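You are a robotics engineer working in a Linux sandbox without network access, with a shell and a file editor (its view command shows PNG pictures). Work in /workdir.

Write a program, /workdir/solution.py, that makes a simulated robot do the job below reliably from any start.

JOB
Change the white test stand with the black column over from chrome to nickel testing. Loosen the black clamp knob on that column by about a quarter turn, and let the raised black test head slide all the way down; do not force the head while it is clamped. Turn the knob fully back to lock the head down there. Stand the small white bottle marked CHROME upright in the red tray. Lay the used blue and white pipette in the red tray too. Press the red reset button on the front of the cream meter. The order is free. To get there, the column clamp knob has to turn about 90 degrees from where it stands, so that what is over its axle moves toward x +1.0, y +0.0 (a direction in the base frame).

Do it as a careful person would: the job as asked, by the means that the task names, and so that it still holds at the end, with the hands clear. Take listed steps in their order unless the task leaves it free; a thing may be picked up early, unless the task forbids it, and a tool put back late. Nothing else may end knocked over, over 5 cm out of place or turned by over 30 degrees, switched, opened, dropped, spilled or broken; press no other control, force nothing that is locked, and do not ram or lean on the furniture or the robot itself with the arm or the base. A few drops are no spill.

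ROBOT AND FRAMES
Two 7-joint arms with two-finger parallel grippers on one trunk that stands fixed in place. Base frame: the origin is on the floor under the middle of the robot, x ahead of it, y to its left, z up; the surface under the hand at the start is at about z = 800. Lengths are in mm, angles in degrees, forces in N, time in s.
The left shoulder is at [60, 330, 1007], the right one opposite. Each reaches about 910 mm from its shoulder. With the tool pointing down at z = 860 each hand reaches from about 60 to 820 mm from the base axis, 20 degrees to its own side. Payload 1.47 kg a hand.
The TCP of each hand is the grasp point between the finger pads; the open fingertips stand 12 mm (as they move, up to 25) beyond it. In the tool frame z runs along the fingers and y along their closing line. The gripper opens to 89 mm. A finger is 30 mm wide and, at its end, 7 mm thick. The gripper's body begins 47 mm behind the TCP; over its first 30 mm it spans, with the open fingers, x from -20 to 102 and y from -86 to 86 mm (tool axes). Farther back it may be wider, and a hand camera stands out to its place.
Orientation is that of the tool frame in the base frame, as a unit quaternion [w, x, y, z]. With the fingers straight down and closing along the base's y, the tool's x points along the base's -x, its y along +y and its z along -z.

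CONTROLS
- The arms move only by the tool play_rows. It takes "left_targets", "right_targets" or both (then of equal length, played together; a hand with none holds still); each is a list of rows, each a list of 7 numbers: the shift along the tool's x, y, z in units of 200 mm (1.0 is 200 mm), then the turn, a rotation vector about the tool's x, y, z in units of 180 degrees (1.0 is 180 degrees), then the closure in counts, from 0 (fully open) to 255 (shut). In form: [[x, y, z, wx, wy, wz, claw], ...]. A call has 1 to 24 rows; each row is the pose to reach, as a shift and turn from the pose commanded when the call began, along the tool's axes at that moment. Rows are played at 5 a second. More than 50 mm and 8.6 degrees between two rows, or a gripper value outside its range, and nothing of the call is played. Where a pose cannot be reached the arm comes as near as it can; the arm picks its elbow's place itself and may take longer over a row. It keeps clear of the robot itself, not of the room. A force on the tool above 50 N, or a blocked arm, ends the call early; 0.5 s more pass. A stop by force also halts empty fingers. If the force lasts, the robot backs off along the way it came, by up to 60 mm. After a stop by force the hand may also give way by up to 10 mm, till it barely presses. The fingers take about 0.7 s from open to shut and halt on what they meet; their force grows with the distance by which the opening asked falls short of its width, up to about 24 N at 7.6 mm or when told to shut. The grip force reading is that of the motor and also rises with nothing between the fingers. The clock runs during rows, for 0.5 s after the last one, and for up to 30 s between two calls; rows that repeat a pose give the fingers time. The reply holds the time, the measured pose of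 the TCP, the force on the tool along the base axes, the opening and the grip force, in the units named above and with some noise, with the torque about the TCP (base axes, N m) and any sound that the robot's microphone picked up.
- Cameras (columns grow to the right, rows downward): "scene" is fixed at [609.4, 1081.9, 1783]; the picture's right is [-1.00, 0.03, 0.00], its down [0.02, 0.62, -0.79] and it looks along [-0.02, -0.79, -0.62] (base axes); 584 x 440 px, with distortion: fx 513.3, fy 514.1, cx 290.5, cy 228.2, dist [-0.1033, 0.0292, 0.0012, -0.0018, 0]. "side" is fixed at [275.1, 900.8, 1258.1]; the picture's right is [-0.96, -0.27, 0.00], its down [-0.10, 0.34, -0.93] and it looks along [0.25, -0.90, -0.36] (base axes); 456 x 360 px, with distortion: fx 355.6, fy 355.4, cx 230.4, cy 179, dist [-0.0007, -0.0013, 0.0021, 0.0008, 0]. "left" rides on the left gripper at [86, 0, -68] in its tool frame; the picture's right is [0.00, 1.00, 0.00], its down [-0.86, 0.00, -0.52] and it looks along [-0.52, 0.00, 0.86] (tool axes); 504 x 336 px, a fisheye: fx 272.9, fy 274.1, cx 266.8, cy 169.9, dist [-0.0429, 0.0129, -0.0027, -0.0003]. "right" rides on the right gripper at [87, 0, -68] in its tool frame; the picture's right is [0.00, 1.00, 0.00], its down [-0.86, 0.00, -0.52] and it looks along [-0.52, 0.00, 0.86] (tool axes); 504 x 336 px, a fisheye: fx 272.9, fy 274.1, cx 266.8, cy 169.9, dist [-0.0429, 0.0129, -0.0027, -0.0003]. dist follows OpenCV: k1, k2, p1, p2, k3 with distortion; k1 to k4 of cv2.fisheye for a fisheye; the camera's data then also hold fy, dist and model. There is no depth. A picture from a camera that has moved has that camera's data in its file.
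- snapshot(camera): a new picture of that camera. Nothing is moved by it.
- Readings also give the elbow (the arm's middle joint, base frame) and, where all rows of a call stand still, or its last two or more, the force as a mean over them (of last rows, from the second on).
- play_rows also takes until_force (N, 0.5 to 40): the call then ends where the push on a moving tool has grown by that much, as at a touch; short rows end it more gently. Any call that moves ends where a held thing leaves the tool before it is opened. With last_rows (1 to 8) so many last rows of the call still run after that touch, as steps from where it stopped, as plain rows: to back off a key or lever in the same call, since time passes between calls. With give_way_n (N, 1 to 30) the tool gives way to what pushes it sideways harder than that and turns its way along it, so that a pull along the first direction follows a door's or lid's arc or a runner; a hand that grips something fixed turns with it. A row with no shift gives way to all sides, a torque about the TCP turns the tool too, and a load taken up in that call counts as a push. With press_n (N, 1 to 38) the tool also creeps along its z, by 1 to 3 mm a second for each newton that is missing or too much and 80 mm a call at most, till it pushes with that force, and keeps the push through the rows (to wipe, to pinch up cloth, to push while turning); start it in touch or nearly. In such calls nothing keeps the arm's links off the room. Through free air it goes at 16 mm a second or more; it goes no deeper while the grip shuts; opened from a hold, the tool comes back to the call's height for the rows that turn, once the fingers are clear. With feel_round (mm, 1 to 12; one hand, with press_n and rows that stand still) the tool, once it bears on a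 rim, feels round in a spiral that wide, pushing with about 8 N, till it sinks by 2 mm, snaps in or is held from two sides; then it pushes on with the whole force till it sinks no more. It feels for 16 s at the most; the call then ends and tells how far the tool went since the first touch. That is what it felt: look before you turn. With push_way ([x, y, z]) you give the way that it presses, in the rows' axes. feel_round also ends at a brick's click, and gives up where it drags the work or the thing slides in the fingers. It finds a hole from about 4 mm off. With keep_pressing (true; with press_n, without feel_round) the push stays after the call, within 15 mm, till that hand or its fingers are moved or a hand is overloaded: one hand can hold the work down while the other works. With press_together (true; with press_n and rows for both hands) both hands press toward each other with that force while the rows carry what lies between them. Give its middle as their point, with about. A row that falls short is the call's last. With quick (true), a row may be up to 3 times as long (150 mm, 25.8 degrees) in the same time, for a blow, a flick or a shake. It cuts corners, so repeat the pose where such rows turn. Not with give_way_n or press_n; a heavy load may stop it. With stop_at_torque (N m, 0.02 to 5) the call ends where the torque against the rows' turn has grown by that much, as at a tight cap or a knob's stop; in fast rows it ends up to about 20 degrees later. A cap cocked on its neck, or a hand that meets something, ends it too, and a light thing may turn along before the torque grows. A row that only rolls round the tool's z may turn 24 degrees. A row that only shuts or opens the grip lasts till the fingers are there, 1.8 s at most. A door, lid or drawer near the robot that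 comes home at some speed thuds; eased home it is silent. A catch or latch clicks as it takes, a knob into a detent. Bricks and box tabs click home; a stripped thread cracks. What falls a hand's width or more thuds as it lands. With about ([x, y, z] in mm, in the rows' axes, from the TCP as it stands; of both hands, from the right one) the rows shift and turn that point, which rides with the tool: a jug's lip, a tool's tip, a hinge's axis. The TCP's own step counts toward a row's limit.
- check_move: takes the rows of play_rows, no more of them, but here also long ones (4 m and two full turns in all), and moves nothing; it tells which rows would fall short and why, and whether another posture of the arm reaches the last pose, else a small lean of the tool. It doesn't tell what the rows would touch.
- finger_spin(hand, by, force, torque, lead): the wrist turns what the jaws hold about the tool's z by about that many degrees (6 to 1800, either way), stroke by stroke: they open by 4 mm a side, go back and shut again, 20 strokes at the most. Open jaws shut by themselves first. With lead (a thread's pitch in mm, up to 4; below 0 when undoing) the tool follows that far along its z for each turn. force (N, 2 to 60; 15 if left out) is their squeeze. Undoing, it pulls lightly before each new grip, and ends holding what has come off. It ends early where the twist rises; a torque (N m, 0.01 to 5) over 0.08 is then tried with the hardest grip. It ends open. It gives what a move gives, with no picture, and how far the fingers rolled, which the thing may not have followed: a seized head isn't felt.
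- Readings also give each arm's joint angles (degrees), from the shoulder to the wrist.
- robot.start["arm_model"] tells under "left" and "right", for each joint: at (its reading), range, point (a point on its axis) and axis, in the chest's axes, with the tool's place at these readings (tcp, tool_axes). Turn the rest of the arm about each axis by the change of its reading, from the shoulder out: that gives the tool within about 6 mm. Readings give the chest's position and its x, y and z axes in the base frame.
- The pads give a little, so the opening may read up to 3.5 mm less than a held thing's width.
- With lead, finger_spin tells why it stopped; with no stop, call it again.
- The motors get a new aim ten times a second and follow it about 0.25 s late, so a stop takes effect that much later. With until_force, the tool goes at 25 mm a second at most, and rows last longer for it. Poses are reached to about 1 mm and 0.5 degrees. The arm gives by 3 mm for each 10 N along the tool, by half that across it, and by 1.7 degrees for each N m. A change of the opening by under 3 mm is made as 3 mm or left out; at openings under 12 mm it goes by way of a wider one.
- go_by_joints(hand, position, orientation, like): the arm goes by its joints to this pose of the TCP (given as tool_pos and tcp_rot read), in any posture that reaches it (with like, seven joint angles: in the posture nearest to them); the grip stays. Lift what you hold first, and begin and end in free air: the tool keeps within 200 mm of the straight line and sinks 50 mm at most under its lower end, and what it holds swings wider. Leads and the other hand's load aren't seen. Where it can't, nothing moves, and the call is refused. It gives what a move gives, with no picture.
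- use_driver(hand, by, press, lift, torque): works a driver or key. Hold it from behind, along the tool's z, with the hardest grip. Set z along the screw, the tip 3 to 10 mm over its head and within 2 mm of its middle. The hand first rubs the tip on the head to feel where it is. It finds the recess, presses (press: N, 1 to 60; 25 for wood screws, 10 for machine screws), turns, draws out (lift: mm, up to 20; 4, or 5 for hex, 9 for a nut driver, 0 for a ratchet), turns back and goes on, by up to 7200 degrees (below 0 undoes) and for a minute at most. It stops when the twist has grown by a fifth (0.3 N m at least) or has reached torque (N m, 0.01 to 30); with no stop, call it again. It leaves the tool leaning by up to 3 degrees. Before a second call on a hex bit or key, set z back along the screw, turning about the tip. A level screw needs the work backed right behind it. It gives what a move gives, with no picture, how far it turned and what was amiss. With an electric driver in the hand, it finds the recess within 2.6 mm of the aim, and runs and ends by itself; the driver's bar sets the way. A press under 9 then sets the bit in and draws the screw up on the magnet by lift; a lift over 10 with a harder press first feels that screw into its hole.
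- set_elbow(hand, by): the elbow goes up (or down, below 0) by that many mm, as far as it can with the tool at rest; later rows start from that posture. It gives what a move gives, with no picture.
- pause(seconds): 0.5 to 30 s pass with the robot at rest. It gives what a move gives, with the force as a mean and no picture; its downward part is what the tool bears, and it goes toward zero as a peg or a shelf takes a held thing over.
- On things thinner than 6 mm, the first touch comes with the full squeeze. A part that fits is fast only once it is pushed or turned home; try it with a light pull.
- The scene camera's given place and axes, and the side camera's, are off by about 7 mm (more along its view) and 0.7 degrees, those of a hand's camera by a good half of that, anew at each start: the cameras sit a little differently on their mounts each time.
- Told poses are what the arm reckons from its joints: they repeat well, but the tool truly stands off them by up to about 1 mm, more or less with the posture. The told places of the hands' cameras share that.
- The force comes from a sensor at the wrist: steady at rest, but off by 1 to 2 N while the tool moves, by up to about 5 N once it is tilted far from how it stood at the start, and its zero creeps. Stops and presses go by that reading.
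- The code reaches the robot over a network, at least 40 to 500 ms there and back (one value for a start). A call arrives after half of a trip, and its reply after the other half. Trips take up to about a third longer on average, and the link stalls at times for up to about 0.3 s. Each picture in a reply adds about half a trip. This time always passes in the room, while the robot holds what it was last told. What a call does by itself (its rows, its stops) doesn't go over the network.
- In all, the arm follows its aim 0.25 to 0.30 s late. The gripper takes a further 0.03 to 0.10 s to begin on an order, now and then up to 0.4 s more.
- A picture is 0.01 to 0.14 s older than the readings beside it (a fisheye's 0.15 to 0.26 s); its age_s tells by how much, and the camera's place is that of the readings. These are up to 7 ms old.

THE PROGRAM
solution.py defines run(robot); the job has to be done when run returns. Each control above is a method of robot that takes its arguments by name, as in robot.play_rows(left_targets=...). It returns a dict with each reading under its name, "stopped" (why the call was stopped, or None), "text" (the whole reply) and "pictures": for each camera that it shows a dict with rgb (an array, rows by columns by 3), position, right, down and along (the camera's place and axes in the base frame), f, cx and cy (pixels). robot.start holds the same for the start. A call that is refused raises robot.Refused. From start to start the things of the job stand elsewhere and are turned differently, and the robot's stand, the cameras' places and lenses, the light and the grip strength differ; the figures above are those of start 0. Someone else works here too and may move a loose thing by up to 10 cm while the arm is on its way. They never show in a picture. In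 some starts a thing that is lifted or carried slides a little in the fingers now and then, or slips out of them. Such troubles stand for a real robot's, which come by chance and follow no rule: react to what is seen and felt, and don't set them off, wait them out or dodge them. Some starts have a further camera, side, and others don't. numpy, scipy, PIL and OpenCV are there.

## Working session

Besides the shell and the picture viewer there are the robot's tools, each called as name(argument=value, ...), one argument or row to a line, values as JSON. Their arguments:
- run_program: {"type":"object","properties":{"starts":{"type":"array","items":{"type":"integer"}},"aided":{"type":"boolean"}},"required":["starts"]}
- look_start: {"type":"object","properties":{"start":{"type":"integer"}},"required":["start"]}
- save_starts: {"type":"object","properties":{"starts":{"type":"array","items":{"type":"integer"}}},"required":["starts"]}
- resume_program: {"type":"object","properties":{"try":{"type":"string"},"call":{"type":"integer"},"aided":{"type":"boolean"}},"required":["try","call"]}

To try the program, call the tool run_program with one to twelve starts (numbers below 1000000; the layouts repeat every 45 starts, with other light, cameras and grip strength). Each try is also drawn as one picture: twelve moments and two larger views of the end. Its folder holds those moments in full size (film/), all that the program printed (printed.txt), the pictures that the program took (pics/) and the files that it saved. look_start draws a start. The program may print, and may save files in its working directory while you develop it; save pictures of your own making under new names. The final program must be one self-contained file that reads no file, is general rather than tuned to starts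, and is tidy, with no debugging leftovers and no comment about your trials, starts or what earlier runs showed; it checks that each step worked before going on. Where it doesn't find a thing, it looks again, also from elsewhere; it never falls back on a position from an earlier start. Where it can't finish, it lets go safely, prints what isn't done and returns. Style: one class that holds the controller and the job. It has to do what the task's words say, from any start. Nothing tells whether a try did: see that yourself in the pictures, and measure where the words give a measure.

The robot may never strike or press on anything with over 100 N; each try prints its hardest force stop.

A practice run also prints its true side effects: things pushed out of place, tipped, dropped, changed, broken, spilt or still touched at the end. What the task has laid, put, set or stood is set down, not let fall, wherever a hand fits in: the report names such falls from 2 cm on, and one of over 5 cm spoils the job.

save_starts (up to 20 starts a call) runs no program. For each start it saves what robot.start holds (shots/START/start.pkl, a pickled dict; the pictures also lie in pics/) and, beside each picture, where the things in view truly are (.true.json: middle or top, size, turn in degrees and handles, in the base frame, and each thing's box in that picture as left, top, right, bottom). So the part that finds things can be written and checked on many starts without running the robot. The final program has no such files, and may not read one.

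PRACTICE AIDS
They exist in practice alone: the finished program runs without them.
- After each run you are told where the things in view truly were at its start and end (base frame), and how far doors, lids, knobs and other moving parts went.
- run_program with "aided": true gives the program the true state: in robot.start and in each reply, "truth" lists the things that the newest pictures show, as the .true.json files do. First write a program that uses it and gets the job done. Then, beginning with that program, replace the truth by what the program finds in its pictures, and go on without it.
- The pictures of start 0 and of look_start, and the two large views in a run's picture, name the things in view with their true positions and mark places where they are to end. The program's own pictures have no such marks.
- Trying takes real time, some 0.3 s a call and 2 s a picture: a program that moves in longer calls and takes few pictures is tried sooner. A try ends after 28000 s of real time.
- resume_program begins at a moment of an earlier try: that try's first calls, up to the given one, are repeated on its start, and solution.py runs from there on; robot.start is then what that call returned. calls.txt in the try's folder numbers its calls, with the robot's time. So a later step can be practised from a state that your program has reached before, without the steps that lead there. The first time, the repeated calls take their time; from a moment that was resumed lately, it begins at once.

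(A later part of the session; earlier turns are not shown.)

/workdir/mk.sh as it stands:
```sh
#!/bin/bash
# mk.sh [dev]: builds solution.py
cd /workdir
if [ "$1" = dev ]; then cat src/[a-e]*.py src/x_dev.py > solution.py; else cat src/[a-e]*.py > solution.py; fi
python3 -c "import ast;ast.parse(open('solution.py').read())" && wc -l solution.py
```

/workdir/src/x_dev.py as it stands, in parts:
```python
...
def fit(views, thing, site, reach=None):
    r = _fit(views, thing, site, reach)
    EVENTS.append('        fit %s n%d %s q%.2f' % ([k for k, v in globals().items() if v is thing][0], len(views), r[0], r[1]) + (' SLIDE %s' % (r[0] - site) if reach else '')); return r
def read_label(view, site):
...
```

```bash
cd /workdir && cat src/e_job.py
```

```text
    # ------------------------------------------------------------ finding

    def note(self, name, site, thing=None):
        thing = thing or THINGS[name][0]
        if name == "other bottle" and name in self.sites and not alike(site, self.sites[name]):
            self.label_read = False
        self.sites[name], self.things[name] = site, thing
        self.obstacles[name] = (ball_blocks(balls_at(thing, site)) if len(thing.balls) else
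                                [block(low, high, site[:3], site[3]) for low, high in thing.bulk])

    def in_tray(self, points, margin=0.0):
        tray = self.sites["tray"]
        return (np.abs((points - tray[:3]) @ attitude(tray))[..., :2] < np.add(TRAY.inside, margin)).all()

    def survey(self, offset=(0, 0, 0)):
        """Pictures of the whole bench, from both hands."""
        views = []
        for hand, ahead, below in (("left", [(150, 10)], (150, 420)), ("right", [(-350, -25), (-50, 0)], (-60, -340))):
            self.set_out(hand)
            for pose in ([(np.array([330, y, 1180]), facing(yaw, 8)) for y, yaw in ahead]
                         + [looking_down((480, y, 1200)) for y in below]):
                self.travel(hand, shifted(pose, offset))
                views.append(self.look(hand))
        return views

    def detect(self, name, views, anywhere=True):
        """Looks for a thing where it was last seen, or else anywhere in the views; tells whether it is there."""
        others = self.blocks(ignore=set(self.obstacles) - ({"stand", "meter", "bottle", "other bottle"} - {name}))

        def fitted(thing, site):
            if len(thing.balls):
                if not thing.reach[2]:
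                    floor = BENCH + TRAY.floor * self.in_tray(site[:3])
                    site = site_at(at_height(site, floor + thing.rests[0][0]), *site[3:])
                if gaps(np.array([[*on_site(20 * Z, site), 0]]), np.array(others)).min() < 12:
                    return 0.0, site, thing
            site, quality = fit(views, thing, site)
            return quality, site, thing

        quality, site, thing = fitted(self.things[name], self.sites[name]) if name in self.sites else (0, None, None)
        for shape in THINGS[name] if anywhere else ():
            if not thing or quality < thing.sure:
                best = max((fitted(shape, guess) for guess in likely_sites(views, shape)), key=lambda found: found[0])
                if name == "pipette":
                    best = fitted(shape, collar_ahead(views, best[1]))
                if best[0] > quality:
                    quality, site, thing = best
        if not thing or quality < (thing.least if anywhere else thing.sure):
            return False
        self.note(name, site, thing)
        return True

    def locate(self, hand, name):
        """Finds a thing anew from where the hand is, or else from higher up; tells whether it has stayed put."""
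        before, start = self.sites[name], self.pose(hand)
        for height in (0, 1020, 1110):
            if height:
                way = self.plan(hand, [(at_height(start[0], height), start[1])], ignore=self.obstacles)
                if not way:
                    break
                self.follow(hand, way.poses)
            if self.detect(name, [self.look(hand, self.load[hand])], anywhere=height > 0):
                if height and alike(self.sites[name], before):
                    self.move(hand, start, step=15)
                return alike(self.sites[name], before)
        raise RuntimeError(f"the {name} is not where it was")

    def take_stock(self, names, views=None):
        """Finds these things, looking again from other places for any that does not show; gives those not found."""
        for offset in ((0, 0, 0), (-40, 40, 20), (10, -30, -40)):
            views = views or self.survey(offset)
            missing = []
            for name in names:
                if missing and missing[0] in ("stand", "meter", "tray") or not self.detect(name, views):
                    missing.append(name)
            names, views = missing, None
            if not missing:
                break
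        return names

    def get_ready(self):
        views = [self.look(hand) for hand in HANDS]
        for hand in HANDS:
            self.move(hand, self.swung_to(hand, np.array([270, 250 * SIDE[hand], 1180])))
        views += self.survey()
        self.mounts = calibrate(views)
        self.bench = {hand: bench_colour([mounted(view, self.mounts[hand]) for view in views if view.hand == hand])
                      for hand in HANDS}
        missing = self.take_stock(list(THINGS), [self.prepared(view) for view in views])
        if missing:
            raise RuntimeError("not found: " + ", ".join(missing))
        del self.obstacles["unseen things"]

    def read_labels(self):
        """Reads the bottles till one tells its metal, and makes "bottle" the one marked CHROME."""
        names = sorted(("bottle", "other bottle"), key=lambda name: length(self.sites[name][:2]))
        for first_side in (180, 115, 245, 55, 305, 0, 150, 210):
            for name in names:
                side = first_side
                for _ in range(2):
                    metal, side = self.read_from(name, side)
                    if metal:
                        if (metal == "chrome") != (name == "bottle"):
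                            for name, site in zip(names, [self.sites[name] for name in names[::-1]]):
                                self.note(name, site)
                        self.label_read = True
                        return
                    if side is None:
                        break
        raise RuntimeError("neither bottle's label could be read")

    def read_from(self, name, side):
        """Looks at a bottle from about this azimuth; gives the metal and the side that names it, as far as seen."""
        middle = self.sites[name][:3] + 36 * Z
        hand = "right" if middle[1] < 100 else "left"
        self.set_out(hand)
        self.grip(hand, OPEN)
        for aside, roll, slope in grid((0, 20, -20), (0, 30, -30), (42, 52)):
            away = turn(Z, side + aside) @ turn(Y, -slope) @ X
            way = self.route(hand, aiming(middle + 155 * away, -away, roll), heights=(1020,), enough=6)
            if way:
                back = way.poses[-2::-1] + [self.pose(hand)]
                self.follow(hand, way.poses)
                view = self.look(hand)
                self.follow(hand, back)
                if not self.detect(name, [view], anywhere=False):
                    raise RuntimeError(f"the {name} is not where it was")
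                return read_label(view, self.sites[name])
        return None, None

    # ------------------------------------------------------------ carrying

    def free_spots(self, name, sites):
        """Those of the sites that leave about the most room round the thing."""
        blocks = np.array(self.blocks(ignore=(name, *UNDERFOOT)))
        rooms = np.array([gaps(balls_at(THINGS[name][0], site), blocks).min() for site in sites])
        return [site for site, room in zip(sites, rooms) if room > max(5, min(rooms.max(), 28) - 4)]

    def tray_spots(self, name):
        """Sites for the thing in the tray; the pipette goes aslant, leaving a corner near the right arm free."""
        tray, shoulder = self.sites["tray"], self.arms["right"].points[1]
        if name == "pipette":
            sites = [site_at(on_site(31.5 * heading(yaw) + (0, aside, TRAY.floor), tray), tray[3] + yaw)
                     for yaw in (32, -32, 148, -148, 0, 180) for aside in (0, -30, 30)]
            return sorted(self.free_spots(name, sites),
                          key=lambda site: abs(heading(site[3]) @ (tray[:3] - shoulder)))
        sites = [site_at(on_site(point, tray)) for point in grid(range(-80, 81, 10), range(-48, 49, 8), [TRAY.floor])]
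        return sorted(self.free_spots(name, sites), key=lambda site: length(site[:3] - shoulder))[:3]

    def bench_spots(self, name):
        """Sites on the bench before the meter, where both hands reach."""
        sites = [site_at(on_site((x, y, 0), self.sites["meter"]), yaw)
                 for x, y in grid((-170, -130), range(-200, 101, 25))
                 for yaw in ((90, 270, 0, 180) if name == "pipette" else (0,))]
        sites = [site for site in sites if not self.in_tray(site[:3], 10)]
        return sorted(self.free_spots(name, sites), key=lambda site: abs(site[1]))[:4]

    def room_for(self, hand, name, site, hold):
        """The room that the hand has on its way down to this hold; none where it does not reach."""
        pose = tool_at(site, hold)
        low, high = (hand_balls(shifted(pose, rise * Z), self.things[name].opening) for rise in (0, LIFT))
        if min(low[:, 2] - low[:, 3]) < BENCH - 2 or not self.in_reach(hand, shifted(pose, LIFT * Z)):
            return 0.0
        return gaps(np.vstack([low, high]), np.array(self.blocks((name, *UNDERFOOT)))).min()

    def come_over(self, hand, name, options):
        """Brings the hand over one of the (site, hold) options that leaves it room to go down; gives that option."""
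        thing, shoulder, best = self.things[name], self.arms[hand].points[1], None
        level = self.pose(hand)[0][2]
        carrying = {"ignore": (name,), "heights": level + np.array([0, 60, 140])} if len(self.load[hand]) else {}

        def twist(option):
            """How far the wrist would be from the middle of its turning range, in rough steps."""
            place, rotation = tool_at(*option)
            return abs((azimuth(rotation[:, 0]) - azimuth(place - shoulder) + 180) % 360 - 180) // thing.twist_step

        for site, hold in sorted(options, key=twist):
            if self.room_for(hand, name, site, hold) < (best[0] + 2 if best else 3):
                continue
            pose = tool_at(site, hold)
            way = self.route(hand, shifted(pose, LIFT * Z), opening=thing.opening, **carrying)
            down = way and self.plan(hand, [pose], way, thing.opening, ignore=(name, *UNDERFOOT), enough=3)
            if down and (not best or down.room > best[0]):
                best = down.room, way, site, hold
            if best and best[0] > 14:
                break
        if best:
            self.follow(hand, best[1].poses)
        return best and best[2:]

    def close_in(self, hand, name, hold):
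        """Lowers the open fingers round the thing, looking before and after each stage; tells whether they are there."""
        thing, level = self.things[name], self.pose(hand)[0][2]
        for height in (55, 25, 0):
            if not self.locate(hand, name):
                break
            place, rotation = tool_at(self.sites[name], hold)
            if height == 55:
                self.move(hand, (at_height(place, level - 10), rotation))
            if self.feel(hand, place + height * Z - self.pose(hand)[0], 4, 4) and self.pose(hand)[0][2] > place[2] + 4:
                break
        else:
            if fit([self.look(hand)], thing, self.sites[name], np.minimum(thing.reach, 2))[1] > thing.least:
                return True
        if self.pose(hand)[0][2] < level - 5:
            self.shift(hand, (level - self.pose(hand)[0][2]) * Z, step=15)
            self.locate(hand, name)
        return False

    def pick(self, hand, name, holds):
        """Grips the thing; gives the hold, or None where there is no room for any of them."""
        thing = self.things[name]
        self.set_out(hand)
        self.grip(hand, thing.opening)
        for _ in range(3):
            choice = self.come_over(hand, name, [(self.sites[name], hold) for hold in holds])
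            if not choice:
                return None
            if self.close_in(hand, name, choice[1]):
                self.grip(hand, 0)
                if not self.holds(hand, thing.widths):
                    raise RuntimeError(f"the fingers missed the {name}")
                return choice[1]
        raise RuntimeError(f"the fingers could not get round the {name}")

    def seen_hold(self, hand, name, hold):
        """The hold as it is now, should the thing have slid in the fingers."""
        thing, site = self.things[name], held_site(self.pose(hand), hold)
        seen, quality = fit([self.look(hand)], thing, site, thing.slide) if thing.slide else (site, 0)
        return hold if quality < thing.least or alike(seen, site) else hold_on(seen, self.pose(hand))

    def lift(self, hand, name, hold):
        """Raises the held thing to the height for carrying."""
        balls = self.things[name].balls
        self.load[hand] = np.c_[(balls[:, :3] - hold[0]) @ hold[1], balls[:, 3]]
        balls = balls_at(self.things[name], held_site(self.pose(hand), hold))
        rise = BENCH + LIFT - min(balls[:, 2] - balls[:, 3])
        if rise > 3:
            self.shift(hand, rise * Z, step=12)

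    def bring(self, hand, name, hold):
        """Takes the held thing over the tray or, with no way there, over the bench; gives that site or None."""
        for spots in (self.tray_spots(name), self.bench_spots(name), [self.sites[name]]):
            choice = self.come_over(hand, name, [(spot + (0, 0, 0, yaw, 0), hold) for spot in spots
                                                 for yaw in (self.things[name].free_yaws if not spot[4] else [0])])
            if choice:
                break
        else:
            raise RuntimeError(f"the {hand} hand has no way to carry the {name}")
        inmates = [other for other in ("pipette", "bottle") if other != name and self.in_tray(self.sites[other][:3])]
        if not self.in_tray(choice[0][:3]) or self.locate(hand, "tray"):
            return choice[0]
        for other in inmates:
            self.locate(hand, other)
        return None

    def put(self, hand, name, hold):
        """Carries the held thing, sets it down by touch and finds it there."""
        thing, site = self.things[name], None
        for _ in range(6):
            try:
                self.lift(hand, name, hold)
                hold, before = self.seen_hold(hand, name, hold), hold
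                if hold is before and site is not None:
                    break
                site = self.bring(hand, name, hold) if hold is before else None
            except RuntimeError as trouble:
                if not self.holds(hand, thing.widths):
                    raise RuntimeError(f"the {name} slipped out of the fingers") from trouble
                hold, site = self.seen_hold(hand, name, hold), None
        else:
            raise RuntimeError(f"the {name} could not be brought to a place")
        above, place = self.pose(hand), tool_at(site, hold)[0]
        touched = self.feel(hand, place + 15 * Z - above[0], 5, 5) or self.feel(hand, -28 * Z, 1.5, 4)
        if self.holds(hand, thing.widths):
            slid = self.seen_hold(hand, name, hold)[0] - hold[0] if self.pose(hand)[0][2] > place[2] + 12 else 0 * Z
            if not touched or self.pose(hand)[0][2] > place[2] + 12 + length(slid):
                self.move(hand, above, step=15)
                raise RuntimeError(f"the {name} did not touch down where it should")
        self.grip(hand, thing.opening)
        self.note(name, site, thing if site is self.sites[name] else None)
        self.move(hand, above, step=15)
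        self.locate(hand, name)

    def is_away(self, name):
        thing, site = self.things[name], self.sites[name]
        balls = balls_at(thing, site)
        lies_low = thing is PROPPED_PIPETTE and balls[:, 2].max() < BENCH + 45
        return (thing is THINGS[name][0] or lies_low) and self.in_tray(balls[:, :3])

    def carry(self, name):
        """Has the hand that suits best take the thing toward the tray."""
        def reaches(hand, holds, sites):
            return any(self.room_for(hand, name, site, hold) > 3 for site in sites for hold in holds)

        ends = self.tray_spots(name)
        carriers = [(hand, holds) for holds in self.things[name].holds for hand in HANDS
                    if reaches(hand, holds, [self.sites[name]])]
        for hand, holds in sorted(carriers, key=lambda c: (self.tries[c[0], id(c[1])] // 2, not reaches(*c, ends))):
            self.tries[hand, id(holds)] += 1
            hold = self.pick(hand, name, holds)
            if hold:
                return self.put(hand, name, hold)
        raise RuntimeError(f"no hand can come at the {name}")

    def put_away(self, name):
        for _ in range(4):
            if self.is_away(name):
                return
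            if name == "bottle" and not self.label_read and self.things[name] is BOTTLE:
                self.read_labels()
            self.carry(name)
        raise RuntimeError(f"the {name} is not in the tray")

    def check_tray(self):
        """Looks into the tray once more, to see the pipette lie and the bottle stand there."""
        hand = "left" if self.sites["tray"][1] > -100 else "right"
        self.set_out(hand)
        self.grip(hand, OPEN)
        self.travel(hand, *[looking_down(self.sites["tray"][:3] + (x, 0, 330)) for x in (0, -50, -100)])
        views = [self.look(hand)]
        return self.detect("tray", views) and all(
            self.detect(name, views, anywhere=False) and self.is_away(name) for name in ("pipette", "bottle"))

    # ------------------------------------------------------------ the meter

    def press_reset(self):
        meter = self.sites["meter"]
        button, inward = site_at(on_site(BUTTON.on_meter, meter), meter[3]), heading(meter[3])

        def poised(back, up, rotation):
            """The pose that has the shut fingers' leading corner before the button."""
            return button[:3] - back * inward + up * Z - rotation @ (-14, 0, 21.5), rotation

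        for hand, yaw in [(hand, yaw) for yaw in (0, 20, -20, 35, -35) for hand in HANDS[::-1]]:
            rotation = facing(meter[3] + yaw, 32)
            self.set_out(hand)
            self.grip(hand, OPEN)
            way = self.route(hand, poised(60, 50, rotation))
            if way and self.plan(hand, [poised(20, 0, rotation)], way, 0, ignore=("small things",), enough=4):
                break
        else:
            raise RuntimeError("no hand can come at the reset button")
        self.follow(hand, way.poses)
        views = [self.look(hand)]
        self.move(hand, poised(45, 20, rotation))
        button, quality = fit(views + [self.look(hand)], BUTTON, button)
        if quality < BUTTON.least:
            raise RuntimeError("the reset button is not to be seen")
        self.grip(hand, 0)
        self.move(hand, poised(7, 1, rotation), step=8)
        idle = self.force(hand)
        for _ in range(20):
            self.play(hand, [shifted(self.pose(hand), 0.9 * inward)])
            clicked = "click" in self.state["text"]
            if clicked or (idle - self.force(hand)) @ inward > 5:
                break
        self.move(hand, poised(40, 0, rotation), step=15)
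        self.move(hand, poised(60, 70, rotation))
        self.grip(hand, OPEN)
        if not clicked:
            raise RuntimeError("the reset button did not click")

    # ------------------------------------------------------------ the stand

    def knob_pose(self, slope, back=0.0):
        """The right hand's pose at the knob, with the fingers sloping down across its axle."""
        rotation = attitude(self.knob) @ turn(Y, slope) @ turn(Z, -10) @ np.column_stack([Y, Z, X])
        return self.knob[:3] - rotation @ (KNOB_IN_HAND + back * Z), rotation

    def find_knob(self, stops):
        """Finds the knob, on the raised or the lowered head, from these (slope, distance) stops."""
        views = []
        for slope, back in stops:
            self.move("right", self.knob_pose(slope, back), step=20)
            views.append(self.look("right"))
        knob, quality = max((fit(views, HEAD, site_at(at_height(self.knob, BENCH + height), self.knob[3]))
                             for height in STAND.knob_heights), key=lambda found: found[1])
        if quality < HEAD.least:
            raise RuntimeError("the test head is not where it should be")
        self.knob = knob

    def head_is_down(self):
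        return self.knob[2] < BENCH + STAND.knob_heights[1] + 6

    def grip_knob(self, slope):
        self.grip("right", 40)
        self.move("right", self.knob_pose(slope), step=8, swing=5)
        self.grip("right", 0)
        if not self.holds("right", KNOB_WIDTHS):
            raise RuntimeError("the fingers missed the knob")

    def turn_knob(self, degrees, step=3.0, **options):
        """Turns the gripped knob; tells whether it went all the way."""
        (place, rotation), axle = self.pose("right"), heading(self.knob[3] + 90)
        arm = rotation @ KNOB_IN_HAND
        turns = [turn(axle, a) for a in np.linspace(0, degrees, 1 + int(np.ceil(abs(degrees) / step)))[1:]]
        whole = self.play("right", [(place + arm - t @ arm, t @ rotation) for t in turns], **options)
        self.knob_turn += turn_of(self.pose("right")[1] @ rotation.T) @ axle
        return whole

    def loosen_knob(self):
        """Turns the knob by a quarter turn, and on by a little if the head does not yield to a light touch yet."""
        self.grip("right", 40)
        self.move("right", self.knob_pose(0, 50))
        for _ in range(4):
            self.grip_knob(0)
            if not self.turn_knob(np.clip(90 - self.knob_turn, 12, 45)):
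                raise RuntimeError("the knob does not turn")
            if self.knob_turn > 85 and not self.feel("right", -10 * Z, 0.7, 5):
                self.knob[2] -= 10
                return
        raise RuntimeError("the test head does not slide")

    def lower_head(self):
        """Eases the head down by its knob, till the stop bears all its weight."""
        top = self.pose("right")[0][2]
        self.feel("right", -68 * Z, 4, 8)
        bearing = self.force("right")[2]
        self.feel("right", -22 * Z, 1, 4.5)
        for _ in range(8):
            if self.force("right")[2] > bearing + HEAD.weight:
                break
            self.shift("right", -1.0 * Z)
        self.knob[2] -= top - self.pose("right")[0][2]
        if not self.head_is_down():
            raise RuntimeError("the test head did not come to its lower stop")

    def lock_head(self):
        """Turns the knob back, stroke by stroke, to its stop."""
        for stroke in range(5):
            if stroke or not self.holds("right", KNOB_WIDTHS):
                self.grip_knob(45)
            stopped = not self.turn_knob(-35, step=1.6, stop_at_torque=0.15)
            if self.knob_turn < (10 if stopped else -10):
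                self.turn_knob(-2)
                self.knob_turn = 0.0
                return
        raise RuntimeError("the knob did not come to its stop")

    def change_head(self):
        if self.knob is None:
            self.knob = self.sites["stand"] + (0, 0, STAND.knob_heights[0], 0, 0)
        self.set_out("right")
        self.grip("right", OPEN)
        clear = shifted(self.knob_pose(35, 150), (1067 - self.knob[2]) * Z)
        self.go_by_joints("right", clear, LEVEL_POSTURE)
        try:
            self.find_knob([(35, 150), (40, 60)] + [(0, 60)] * (not self.head_is_down()))
            if not self.head_is_down():
                self.loosen_knob()
                self.lower_head()
            self.lock_head()
            self.grip("right", 40)
            self.move("right", self.knob_pose(40, 60), step=10)
            self.grip("right", OPEN)
            self.find_knob([(40, 60), (40, 150)])
        finally:
            if self.closure["right"] == 255:
                self.grip("right", 40)
                self.shift("right", -60 * self.pose("right")[1][:, 2], step=10)
            self.move("right", clear)
            self.go_by_joints("right", hub("right"), USUAL_POSTURE)
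        if not self.head_is_down():
            raise RuntimeError("the test head is not down")

    # ------------------------------------------------------------ the job

    def let_go(self, hand):
        """Sets down whatever the hand holds, and takes the hand up and away."""
        if self.holds(hand, (10, OPEN)):
            for _ in range(5):
                if self.feel(hand, -50 * Z, 2.5, 4):
                    break
        if self.closure[hand] == 255:
            self.grip(hand, self.opening(hand) + 28)
        self.park(hand)
        self.grip(hand, OPEN)

    def attempt(self, step, action):
        """Tries a step up to three times, taking stock after each mishap; tells whether it is done."""
        for _ in range(3):
            try:
                action()
                return True
            except (RuntimeError, self.robot.Refused) as trouble:
                print(f"Could not {step} yet: {trouble}")
                for hand in HANDS:
                    self.let_go(hand)
                self.take_stock(LOOSE_THINGS)
        return False

    def work(self):
        carrying = {"lay the pipette in the tray": lambda: self.put_away("pipette"),
                    "stand the chrome bottle in the tray": lambda: self.put_away("bottle")}
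        steps = {**carrying, "press the reset button": self.press_reset,
                 "lower the test head and lock it": self.change_head}
        try:
            self.get_ready()
            for _ in range(3):
                for step, action in list(steps.items()):
                    if self.attempt(step, action):
                        del steps[step]
                if not steps.keys() & carrying.keys() and not self.check_tray():
                    steps.update(carrying)
                    self.take_stock(LOOSE_THINGS)
                if not steps:
                    break
            for hand in HANDS:
                self.let_go(hand)
        except (RuntimeError, self.robot.Refused) as trouble:
            print(f"Giving up: {trouble}")
        print("Not done: " + "; ".join(steps) if steps else "The changeover is done.")


def run(robot):
    Changeover(robot).work()
```

```bash
cd /workdir && sed -i "s/if reach else ''/if reach is not None else ''/" src/x_dev.py && ./mk.sh dev && cat ev.sh ed.py && cat off.py | head -80
```

```text
1397 solution.py
#!/bin/bash
# ev.sh start from to : condensed events
f=$(ls -d runs/*_start$1 | tail -1)/events.txt
awk -v a=$2 -v b=$3 '{if ($1+0>0) t=$1+0; if (t>=a && t<=b) print}' $f | grep -v 'fit.*q0\.[012]\|fit.*q-' | sed 's/work\/\(<lambda>\/\)\?//; s/put_away\/carry\///; s/ (.* hand):.*changed.*/ touch/; s/; the commanded.*//; s/  */ /g; s/play //' | cut -d' ' -f1,2,4- | cut -c1-150
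def sub(f,a,b,end=None):
    s=open(f).read(); assert s.count(a)>=1,a; i=s.index(a); j=s.index(end,i) if end else i+len(a); open(f,'w').write(s[:i]+b+s[j:])
G,C,V,L,M,J=('src/'+n+'.py' for n in ('a_geom','b_calib','c_vision','c_xlabel','d_motion','e_job'))
"""offline planning check with true places"""
import sys,time,glob,types
from fake import Fake,np,env
S=types.ModuleType('S')
exec(compile(''.join(open(f).read() for f in sorted(glob.glob('src/[a-e]*.py'))).replace('joints if 27 <','joints if rounds > 8 or 27 <'),'solution.py','exec'),S.__dict__)
_inv=S.inverse
np.set_printoptions(precision=0,suppress=True,linewidth=200)
from types import SimpleNamespace as NS
def sites(n):
    T=env.truth(n); d=env.shift(n); g=lambda k:T[k]
    p=g('pipette'); t=g('reject tray'); c=g('chrome electrolyte bottle')
    S5={'stand':np.r_[d+[851,-173,800],0],'meter':np.r_[d+[628.2,-7.3,800],-1.7],'tray':np.r_[t['top'][:2],800,t['yaw']],
      'pipette':np.r_[S.at_height(p['centre'],800)+46.5*S.heading(p['yaw']),p['yaw']],'bottle':np.r_[c['centre'][:2],800,0],'other bottle':np.r_[d+[552,-280,800],0]}
    return {k:np.r_[v,0] for k,v in S5.items()},{'bottle':c['yaw']-63,'other bottle':-123-63}
class Off(S.Changeover):
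    def look(s,hand,load=()): s.looks+=1; return NS(hand=hand,tool=s.pose(hand),place=s.pose(hand)[0]+s.pose(hand)[1]@S.CAMERA_PLACE)
    def get_ready(s):
        for h in S.HANDS: s.move(h,s.swung_to(h,np.array([270,250*S.SIDE[h],1180])))
        s.survey()
        for k,v in s.true.items(): s.note(k,v)
        del s.obstacles['unseen things']
    def detect(s,*a,**k): return True
    def take_stock(s,*a,**k): return []
    def holds(s,h,w): return s.closure[h]==255
    def feel(s,hand,by,step,force):
        if step==1.5: s.shift(hand,by*15/28); return True
        if step==1: s.shift(hand,by*13/22); return True
        s.shift(hand,by); return False
    def turn_knob(s,deg,step=3,**k):
        stop=s.knob_turn+deg<0; super().turn_knob(max(deg,-s.knob_turn-.01),step); return not stop
    def opening(s,h): return 89*(1-s.closure[h]/255)
    def pick(s,hand,name,holds):
        h=super().pick(hand,name,holds); s.out.append(f'{name[0]}:{hand[0]}{[x is holds for x in s.things[name].holds].index(True)}'+('' if h else 'x')); return h
    def go_by_joints(s,hand,pose,like):
        if like is S.USUAL_POSTURE and S.length(s.pose(hand)[0]-pose[0])<5: s.swing=max(getattr(s,'swing',0),np.abs(s.joints(hand)-like).max())
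        q0=s.joints(hand); super().go_by_joints(hand,pose,like); q1=s.joints(hand); B=np.array(s.blocks(('unseen things',)))
        s.gap=min([getattr(s,'gap',999)]+[S.gaps(S.arm_balls(s.arms[hand],q0+f*(q1-q0),89)[:-1],B).min() for f in np.linspace(0,1,12)])
    def find_knob(s,stops):
        for a in stops: s.move('right',s.knob_pose(*a),step=20)
    def lower_head(s):
        s.shift('right',-81*S.Z); s.knob[2]-=81
    def bring(s,hand,name,hold):
        r=super().bring(hand,name,hold); s.out.append('' if s.in_tray(r[:3]) else '>origin' if S.alike(r,s.sites[name]) else '>bench'); return r
    def press_reset(s):
        super().press_reset(); s.out.append('btn:'+s.robot.trace[-1][0][0])
def go(n,seed=None,force=None):
    f=Fake(S,n); f.st['stopped']=None; f.st['text']='click'; f.start=f.st; c=Off(f); c.true,words=sites(n); c.looks=0; c.out=[]
    if seed is not None:
        rng=np.random.default_rng(seed*100+n); name=('tray','pipette','bottle')[seed%3]
        for k,v in c.true.items(): c.note(k,v)
        d=env.shift(n)
        for _ in range(200):
            s=c.true[name]+np.r_[rng.uniform(50,100)*S.heading(rng.uniform(0,360)),rng.uniform(-25,25),0]
            th=S.THINGS[name][0]; B=S.balls_at(th,s) if name!='tray' else np.c_[S.on_site(S.grid(range(-130,131,20),range(-95,96,19),[20]),s),np.full(14*11,5)]
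            if S.gaps(B,np.array(c.blocks((name,'bench','small things','unseen things')))).min()>10 and s[0]-d[0]>(400 if name=='tray' else 375): break
        c.true[name]=s; c.out.append(f'moved {name} {s[:2]}')
        for k in c.true: del c.obstacles[k]
        c.sites={}
    if force: c.true.update(force(c))
    def read_label(view,site):
        name=min(words,key=lambda k:S.length(c.true[k][:2]-site[:2])); e=abs((S.azimuth(view.place-site[:3])-words[name]+180)%360-180); c.out.append('L')
        return (('chrome' if name=='bottle' else 'nickel') if e<25 else None),(words[name] if e<75 else None)
    S.read_label=read_label; S.fit=lambda v,t,s,r=None:(s,1)
    msgs=[]; S.print=lambda m:msgs.append(m); t=time.process_time(); c.work()
    return f'{n} {" ".join(c.out)} rows {f.rows} swing {c.swing:.0f} gap {c.gap:.0f} looks {c.looks} {time.process_time()-t:.0f}s '+' | '.join(m for m in msgs if 'is done' not in m)[:400]
if __name__=='__main__':
    from multiprocessing import Pool
    seed=None if len(sys.argv)<2 or sys.argv[1]=='-' else int(sys.argv[1]); N=[int(a) for a in sys.argv[2:]] or range(45)
    with Pool(2) as p:
        for r in p.starmap(go,[(n,seed) for n in N]): print(r)
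```

run_program(
  starts=[61],
)

```text
start 61: the program ran to its end; ended at 325 s after 149 calls; force stops 0; side effects: none; picture: runs/018_start61/film.png
truly, at the start (base frame, mm): column clamp knob middle [851.0, -174.0, 1007.0], turned to 0.0 degrees (shut 0.0, open 180.0); test head middle [770.0, -236.0, 1019.0], slid to 90.0 (shut 0.0, open 100.0); chrome electrolyte bottle middle [452.0, -278.0, 847.0], turned -51.0 degrees; reject tray top [484.0, 286.0, 804.0], turned 84.0 degrees; pipette middle [460.0, -77.0, 810.0], turned -159.0 degrees; bottle cap middle [452.0, -278.0, 888.0], turned -52.0 degrees; bottle cap middle [552.0, -280.0, 888.0], turned -123.0 degrees; pipette plunger middle [345.0, -122.0, 811.0], slid to -0.0 (shut 0.0, open 15.0); reject tray middle [484.0, 286.0, 830.0], turned 84.0 degrees; test cell middle [713.0, -254.0, 971.0], slid to -2.0 (shut -2.0, open 4.0); end point knob middle [625.0, 32.0, 863.0], turned to 0.0 degrees (shut -60.0, open 60.0); nickel electrolyte bottle middle [552.0, -280.0, 847.0], turned -123.0 degrees
truly, at the end (base frame, mm): column clamp knob middle [851.0, -174.0, 913.0], turned to 0.0 degrees (shut 0.0, open 180.0); test head middle [770.0, -236.0, 925.0], slid to -3.8 (shut 0.0, open 100.0); chrome electrolyte bottle middle [445.0, 207.0, 851.0], turned -32.0 degrees; reject tray top [484.0, 286.0, 804.0], turned 84.0 degrees; pipette middle [490.0, 272.0, 814.0], turned 116.0 degrees; reset button middle [624.0, -7.0, 860.0], slid to -0.0 (shut 0.0, open 2.0); bottle cap middle [445.0, 207.0, 892.0], turned -32.0 degrees; pipette plunger middle [435.0, 383.0, 815.0], slid to -0.0 (shut 0.0, open 15.0)
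truly, parts that move: column clamp knob turns from 0 (shut) to 180 (open) degrees: 0 at the start, 0 to 90.8 on the way, 0 at the end; test head slides from 0 (shut) to 100 (open) mm: 90 at the start, -4.1 to 90 on the way, -3.8 at the end; pipette plunger slides from 0 (shut) to 15 (open) mm: -0 at the start, -0 to -0 on the way, -0 at the end; test cell slides from -2 (shut) to 4 (open) mm: -2 at the start, -2 to 4 on the way, 3.8 at the end; end point knob turns from -60 (shut) to 60 (open) degrees: 0 at the start, 0 to 0 on the way, 0 at the end; balance knob turns from -120 (shut) to 120 (open) degrees: 0 at the start, 0 to 0 on the way, 0 at the end; left tilt foot turns from 0 (shut) to 95 (open) degrees: -0 at the start, -0 to -0 on the way, -0 at the end; right tilt foot turns from 0 (shut) to 95 (open) degrees: -0 at the start, -0 to -0 on the way, -0 at the end
The changeover is done.
```

```bash
cd /workdir && ./ev.sh 61 0 400 | cut -c1-130 | head -150
```

```text
 0.0 look 0 left get_ready [ 361.5 150.9 1200.6]
 0.0 look 1 right get_ready [ 358.4 -157.2 1218.7]
 2.3 follow l 5 [ 269.8 250.1 1179.8] F [-0.1 0.3 0.5] w 88.9 
 4.3 follow r 5 [ 270. -250.3 1180.2] F [-0.1 -0.3 -0.4] w 88.9 
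 7.9 follow r 13 [ 360.2 -200.2 1149.9] F [ 0.2 -0.2 0.1] w 88.9 
 12.5 follow r 12 [ 169.5 -399.3 1148.9] F [0.2 0. 0.2] w 88.9 
 16.2 follow l 13 [ 359.9 199.8 1150.4] F [-0.2 0. 0.3] w 88.9 
 21.0 follow l 13 [ 330. 150.3 1180.3] F [ 0.1 -0.5 -0.4] w 88.9 
 21.0 look 2 left get_ready/survey [ 330. 150.3 1180.3]
 26.1 follow l 22 [ 432. 150.4 1103.7] F [-0.3 -0.7 -0.1] w 88.9 
 27.8 follow l 3 [ 442. 149.4 1096.9] F [-0.4 -0.7 0.5] w 88.9 
 27.8 look 3 left get_ready/survey [ 442. 149.4 1096.9]
 31.3 follow l 12 [ 441.5 419.8 1096.7] F [-0.2 -0.9 0. ] w 88.9 
 31.3 look 4 left get_ready/survey [ 441.5 419.8 1096.7]
 35.5 follow l 15 [ 359.6 200. 1149.1] F [-0.2 -0.1 0. ] w 88.9 
 38.9 follow l 12 [ 170.3 400.4 1149.3] F [-0.1 0.1 0.3] w 88.9 
 42.4 follow r 12 [ 360.9 -201.4 1149.7] F [0.3 0. 0. ] w 88.9 
 45.6 follow r 11 [ 329.8 -349.5 1180. ] F [ 0.6 -0.1 0.1] w 88.9 
 45.6 look 5 right get_ready/survey [ 329.8 -349.5 1180. ]
 49.2 follow r 12 [ 329.9 -50. 1181.3] F [ 0.2 -0.2 0.1] w 88.9 
 49.2 look 6 right get_ready/survey [ 329.9 -50. 1181.3]
 54.4 follow r 22 [ 427.8 -58.6 1107.8] F [0.5 0.1 0.5] w 88.9 
 56.2 follow r 4 [ 441.7 -60.3 1096.1] F [ 0.4 0. -0.1] w 88.9 
 56.2 look 7 right get_ready/survey [ 441.7 -60.3 1096.1]
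 59.7 follow r 12 [ 441.6 -339.7 1097.1] F [ 0.2 0. -0.2] w 88.9 
 59.7 look 8 right get_ready/survey [ 441.6 -339.7 1097.1]
 fit n9 [ 850.6 -173.3 800. -0.2 0. ] q0.56
 fit n9 [ 850.6 -173.3 800. -0.2 0. ] q0.56
 fit n9 [628. -6.3 800. -1.7 0. ] q0.42
 fit n9 [627.8 14.7 800. -2.4 0. ] q0.32
 fit n9 [628.4 41.9 800. -3.1 0. ] q0.30
 fit n9 [482.6 285.6 800. 84.4 0. ] q0.83
 fit n9 [482.6 285.6 800. 84.4 0. ] q0.83
 fit n9 [511.1 248.2 800. 174.7 0. ] q0.31
 fit n9 [415.7 -93.8 800. 21.4 0. ] q0.67
 fit n9 [414.3 -94.4 800. 201.4 0. ] q0.68
 fit n9 [ 451.9 -277.8 800. 0. 0. ] q0.71
 fit n9 [ 551.9 -279.5 800. 0. 0. ] q0.71
 fit n9 [ 451.9 -277.8 800. 0. 0. ] q0.71
 72.0 follow r 15 [ 360.5 -200. 1150.2] F [-0.3 -0.4 0. ] w 88.9 
 76.6 follow r 12 [ 170.3 -400.6 1150. ] F [0.4 0.1 0.1] w 88.9 
 80.1 follow l 12 [ 359.4 198.8 1150.7] F [-0.2 -0.1 0.4] w 88.9 
 81.9 grip l 1 [ 359.3 198.8 1150.6] F [-0.2 -0.1 0.3] w 29.6 
 86.7 follow l 19 [415.3 -93.7 913.4] F [0. 0.1 0.1] w 29.6 
 86.7 look 9 left attempt/pick/close_in/locate [415.3 -93.7 913.4]
 fit n1 [416.6 -93.6 800. 200.9 0. ] q0.87
 88.1 follow l 1 [417.2 -92.6 903.5] F [0.1 0.1 0.4] w 29.6 
 90.2 feel l 6 [416.1 -93.7 881.8] F [-0.2 -0.1 0.2] w 29.6 
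 90.2 look 10 left attempt/pick/close_in/locate [416.1 -93.7 881.8]
 fit n1 [416.1 -93.7 800. 200.8 0. ] q0.90
 92.8 feel l 8 [416. -93.8 852.4] F [ 0.1 -0.1 0.2] w 29.6 
 92.8 look 11 left attempt/pick/close_in/locate [416. -93.8 852.4]
 fit n1 [416.3 -93.7 800. 200.7 0. ] q0.85
 95.2 feel l 7 [416.8 -93.1 828.1] F [-0.3 0. 0.3] w 29.6 
 95.2 look 12 left attempt/pick/close_in [416.8 -93.1 828.1]
 fit n1 [416.5 -93.7 800. 201.2 0. ] q0.46 SLIDE [ 0.3 -0. 0. 0.5 0. ]
 96.8 grip l 1 [416.7 -93.1 828.4] F [-0.3 0.2 0.6] w 20.8 
 99.4 follow l 8 [416.4 -93.9 919. ] F [ 0.1 0. -0.9] w 20.8 
 103.7 follow l 16 [469.1 313.6 916.7] F [-0.1 -0.3 -1.1] w 20.8 
 103.7 look 13 left attempt/put/bring/locate [469.1 313.6 916.7]
 fit n1 [483.9 283.4 800. 84.8 0. ] q0.87
 107.7 feel l 15 [468.7 313.4 846.6] F [-0.1 0. -0.3] w 20.8 
 110.8 feel l 19 [468.7 313.5 832.6] F [ 0. -0.4 0.9] w 20.8 stopped in row 13 touch
 112.2 grip l 1 [468.7 313.5 832.6] F [-0.1 -0.2 0.3] w 29.6 
 114.5 follow l 6 [468.4 313.8 917.1] F [-0.1 -0.1 0.1] w 29.6 
 114.5 look 14 left attempt/put/locate [468.4 313.8 917.1]
 fit n1 [468.5 313.8 804. 116.6 0. ] q0.89
 118.1 follow l 12 [ 359.7 200.2 1149.2] F [-0.2 0.1 0. ] w 29.6 
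 122.6 follow l 12 [ 169.9 399.6 1149.1] F [ 0. -0.6 0. ] w 29.6 
 126.0 follow r 12 [ 359.5 -199.9 1150.6] F [ 0.2 -0.2 0. ] w 88.9 
 130.9 follow r 19 [ 438.8 -277.9 898.4] F [ 0.2 0.1 -0.2] w 88.9 
 130.9 look 15 right attempt/put_away/read_labels/read_from [ 438.8 -277.9 898.4]
 135.8 follow r 19 [ 360.9 -198.9 1150.5] F [ 0.4 -0.1 -0.1] w 88.9 
 fit n1 [ 451.8 -278.1 800. 0. 0. ] q0.62
 label np.float64(247.5063630802357))
 141.0 follow r 22 [ 426.6 -270.7 1048.7] F [0.3 0. 0.4] w 88.9 
 144.2 follow r 11 [ 446.6 -289.4 899.2] F [ 0.1 0.2 -0.3] w 88.9 
 144.2 look 16 right attempt/put_away/read_labels/read_from [ 446.6 -289.4 899.2]
 149.4 follow r 22 [ 393.3 -233.3 1102.4] F [0.7 0.3 0.1] w 88.9 
 152.6 follow r 11 [ 361. -198.3 1150.4] F [ 0.3 -0.1 -0.4] w 88.9 
 fit n1 [ 452.1 -278.5 800. 0. 0. ] q0.74
 label np.float64(-114.34586584761286))
 154.3 grip r 1 [ 361. -198.3 1150.4] F [ 0.1 0. -0.2] w 69.9 
 157.3 follow r 10 [ 451.6 -278.3 940.7] F [0. 0.2 0.1] w 69.9 
 157.3 look 17 right attempt/pick/close_in/locate [ 451.6 -278.3 940.7]
 fit n1 [ 451.7 -277.5 800. 0. 0. ] q0.62
 158.8 follow r 1 [ 451.6 -277.5 930.7] F [0.1 0.1 0.1] w 69.9 
 160.8 feel r 6 [ 452. -277.6 909.6] F [0.3 0.2 0.1] w 69.9 
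 160.8 look 18 right attempt/pick/close_in/locate [ 452. -277.6 909.6]
 fit n1 [ 452.2 -277.4 800. 0. 0. ] q0.66
 163.3 feel r 8 [ 452.1 -277.6 879.9] F [ 0.2 0.3 -0.1] w 69.9 
 163.3 look 19 right attempt/pick/close_in/locate [ 452.1 -277.6 879.9]
 fit n1 [ 452.1 -277.3 800. 0. 0. ] q0.60
 165.7 feel r 7 [ 451.8 -276.7 854.8] F [0. 0.3 0.1] w 69.9 
 165.7 look 20 right attempt/pick/close_in [ 451.8 -276.7 854.8]
 fit n1 [ 452.4 -277. 800. 0. 0. ] q0.59 SLIDE [0.2 0.3 0. 0. 0. ]
 167.5 grip r 1 [ 451.9 -276.8 855.1] F [0.5 0. 0.1] w 44.5 
 170.1 follow r 8 [ 452.5 -277. 941.3] F [-0.1 0.1 -1. ] w 44.5 
 170.1 look 21 right attempt/put/seen_hold [ 452.5 -277. 941.3]
 fit n1 [ 452.2 -276.6 886. -0. 0. ] q0.55 SLIDE [-0.2 0. -0.3 0. 0. ]
 175.3 follow r 19 [443.7 206.3 943.3] F [ 0.1 0.2 -1. ] w 44.5 
 175.3 look 22 right attempt/put/bring/locate [443.7 206.3 943.3]
 fit n1 [484.3 288.3 800. 83.7 0. ] q0.89
 175.3 look 23 right attempt/put/seen_hold [443.7 206.3 943.3]
 fit n1 [443. 205.8 888.1 19.9 0.2] q0.79 SLIDE [-0.5 -0.3 -0.2 0. 0. ]
 179.2 feel r 14 [444.3 207.5 874.4] F [ 0.1 0.6 -0.9] w 44.5 
 182.6 feel r 19 [445.2 207.7 859.4] F [0.5 0.3 0.3] w 44.5 stopped in row 14 touch
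 184.3 grip r 1 [444.2 207.8 859.3] F [-0.1 0.1 0.1] w 69.7 
 186.5 follow r 6 [444.5 205.9 943.1] F [ 0.5 0.2 -0.1] w 69.7 
 186.5 look 24 right attempt/put/locate [444.5 205.9 943.1]
 fit n1 [444.7 207.7 804. 20. 0. ] q0.79
 191.3 follow r 18 [ 360.9 -200.4 1150.2] F [ 0.3 -0.1 0.1] w 69.7 
 192.7 grip r 1 [ 360.9 -200.3 1150.2] F [0.1 0. 0.1] w 88.9 
 197.2 follow r 17 [538.3 -4.9 920.2] F [0. 0.2 0.1] w 88.9 
 197.2 look 25 right attempt/press_reset [538.3 -4.9 920.2]
 198.8 follow r 2 [552.4 -4. 890.9] F [-0.1 -0.2 0. ] w 88.9 
 198.8 look 26 right attempt/press_reset [552.4 -4. 890.9]
 fit n2 [621. -6.6 859.2 -1.7 0. ] q0.58
 200.7 grip r 1 [552.3 -4. 890.9] F [ 0.1 -0.3 -0.1] w 0.0 
 202.9 follow r 6 [591.1 -6. 871.2] F [0.3 0.1 0. ] w 0.0 
 204.2 press_reset r 1 [592. -5.8 871.3] F [0.1 0.3 0.2] w 0.0 
 205.4 press_reset r 1 [593.2 -5.5 871. ] F [ 0.1 -0.2 0. ] w 0.0 
 206.6 press_reset r 1 [594.1 -5.2 871.2] F [0. 0.1 0.2] w 0.0 
 207.8 press_reset r 1 [595.3 -5.2 871.1] F [-0.1 0.2 0. ] w 0.0 
 209.0 press_reset r 1 [595.9 -6.1 871.1] F [-1.1 1. 0. ] w 0.0 
 210.2 press_reset r 1 [596.4 -6.1 871. ] F [-1.4 -0.2 0.2] w 0.0 
 211.5 press_reset r 1 [597.1 -5.9 870.8] F [-2.5 -0.5 0.2] w 0.0 ['heard: click']
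 213.1 follow r 3 [558.1 -5. 870.8] F [0.4 0.5 0.1] w 0.0 
 214.7 follow r 3 [538. -3.4 939.4] F [ 0.1 0.3 -0.1] w 0.0 
 216.8 grip r 1 [538.2 -3.9 939.1] F [0.2 0.2 0.2] w 88.4 
 221.2 follow r 17 [ 360.5 -200.4 1151. ] F [ 0.3 0.5 -0.4] w 88.4 
 224.9 follow r 3 [ 721.3 -138.3 1097.2] F [ 0.2 -0.2 0.1] w 88.4 
 224.9 look 27 right attempt/change_head/find_knob [ 721.3 -138.3 1097.2]
 227.1 follow r 5 [ 798.2 -154.2 1051.7] F [ 0.1 0.3 -0.3] w 88.4 
 227.1 look 28 right attempt/change_head/find_knob [ 798.2 -154.2 1051.7]
 229.4 follow r 6 [ 781.5 -153.2 1006.6] F [ 0. -0.1 -0.1] w 88.4 
 229.4 look 29 right attempt/change_head/find_knob [ 781.5 -153.2 1006.6]
 fit n3 [ 850.9 -172.4 1006. -0.2 0. ] q0.83
 231.7 grip r 1 [ 781.6 -153.2 1006.6] F [ 0. 0. -0.1] w 40.3 
 232.9 follow r 1 [ 791.8 -154.4 1005.8] F [ 0.2 0.2 -0.2] w 40.3 
 235.4 follow r 7 [ 841.6 -163.7 1006.3] F [0.1 0. 0. ] w 40.3 
 236.8 grip r 1 [ 841.6 -163.6 1006.6] F [0. 0.2 0.8] w 23.1 
 240.8 turn_knob r 15 [ 844.4 -163.8 1013.6] F [ 0.4 -0.1 0.6] w 23.1 
 242.2 grip r 1 [ 844.4 -163.8 1013.6] F [ 0.3 0. -0.1] w 40.3 k45 M0.04 
 245.2 follow r 10 [ 841.9 -163.6 1005.2] F [ 0. 0. -0.1] w 40.3 k45 M-0.02 
 246.9 grip r 1 [ 841.9 -163.2 1006.3] F [0. 0.5 2.4] w 22.4 k45 M-0.05 
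 250.9 turn_knob r 15 [ 844.4 -163.2 1010.5] F [-0.4 2.5 -4.3] w 22.4 k45 M0.05 
 254.7 feel r 15 [ 844.3 -163.1 1001.3] F [-0.4 2.6 -3.6] w 22.4 k90 M0.08 
 258.9 feel r 17 [ 844.3 -163. 933.8] F [-0.9 1. -3.6] w 22.4 k90 M0.05 
 263.2 feel r 22 [ 844.3 -163.1 919.2] F [ 0.3 -0.1 -0.3] w 22.4 k90 M0.05 stopped in row 18 touch
```

View /workdir/runs/018_start61/film.png

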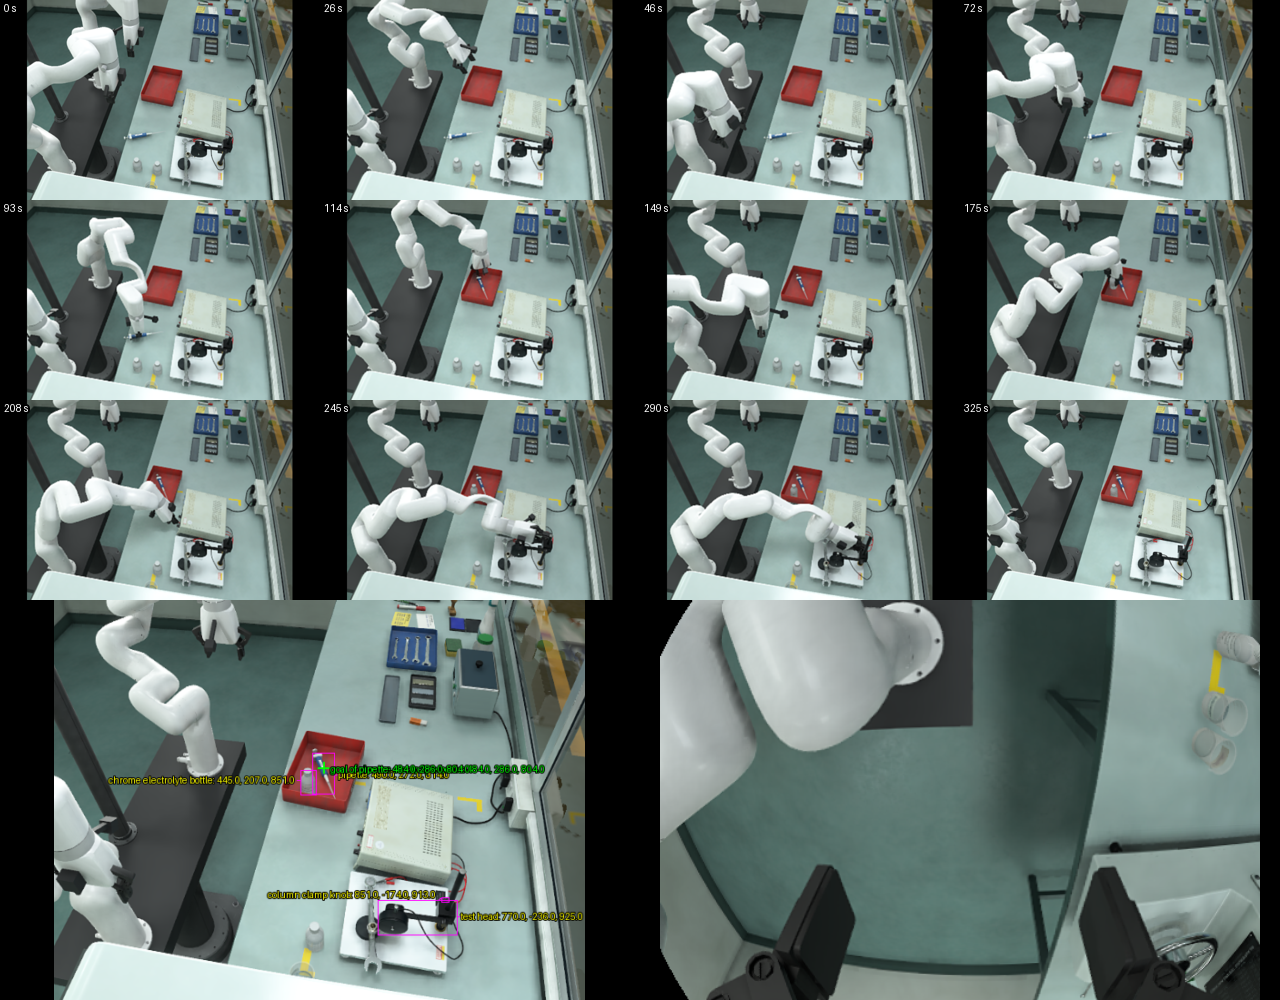

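```bash
cd /workdir && cat ov.py lg.py; grep -h -A1 'close_in \[' runs/*/events.txt | grep fit | cut -c1-120 | tail -30
```

```text
from lg import *
def overlay(v,thing,site,k=1.4,col=(0,255,0),im=None,gamma=1):
    im=bgr(v,k,gamma) if im is None else im
    p,n=outline(v,[on_site(q,np.array(site,float)) for q in thing.parts]); return dots(im,v,p,k,col)
from dv import *
def log(run):
    D=pickle.load(open(glob.glob(f'runs/*{run}/log.pkl')[-1] if '_' in str(run) else sorted(glob.glob(f'runs/*_start{run}/log.pkl'))[-1],'rb')); V=[]
    for d in D['views']:
        v=SimpleNamespace(**{'load':(),**d}); v.sites={k:np.r_[x,0][:5] for k,x in v.sites.items()}; v.rgb=v.rgb.astype(np.float32); v=mounted(v,D['mounts'][v.hand]); v.tones=tones(v,D['bench'][v.hand]); V.append(v)
    return V
if __name__=='__main__':
    ims=[]
    for a in sys.argv[1:]:
        r,ks=a.split(':'); V=log(r)
        for k in ks.split(','):
            i=int(k.rstrip('wrbtd')); v=V[i]; t={x[0]:x for x in v.tones}.get(k[-1])
            im=tone_im(v,t) if t else bgr(v); cv2.putText(im,f'{r}:{i} '+v.tag.split('/',2)[-1][-40:],(3,14),0,.45,(0,255,255),1); ims.append(im)
    cv2.imwrite('v/a.png',tile(ims,3))
        fit PIPETTE n1 [416.5 -93.7 800.  201.2   0. ] q0.46 SLIDE [ 0.3 -0.   0.   0.5  0. ]
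        fit BOTTLE n1 [ 452.4 -277.   800.     0.     0. ] q0.59 SLIDE [0.2 0.3 0.  0.  0. ]
```

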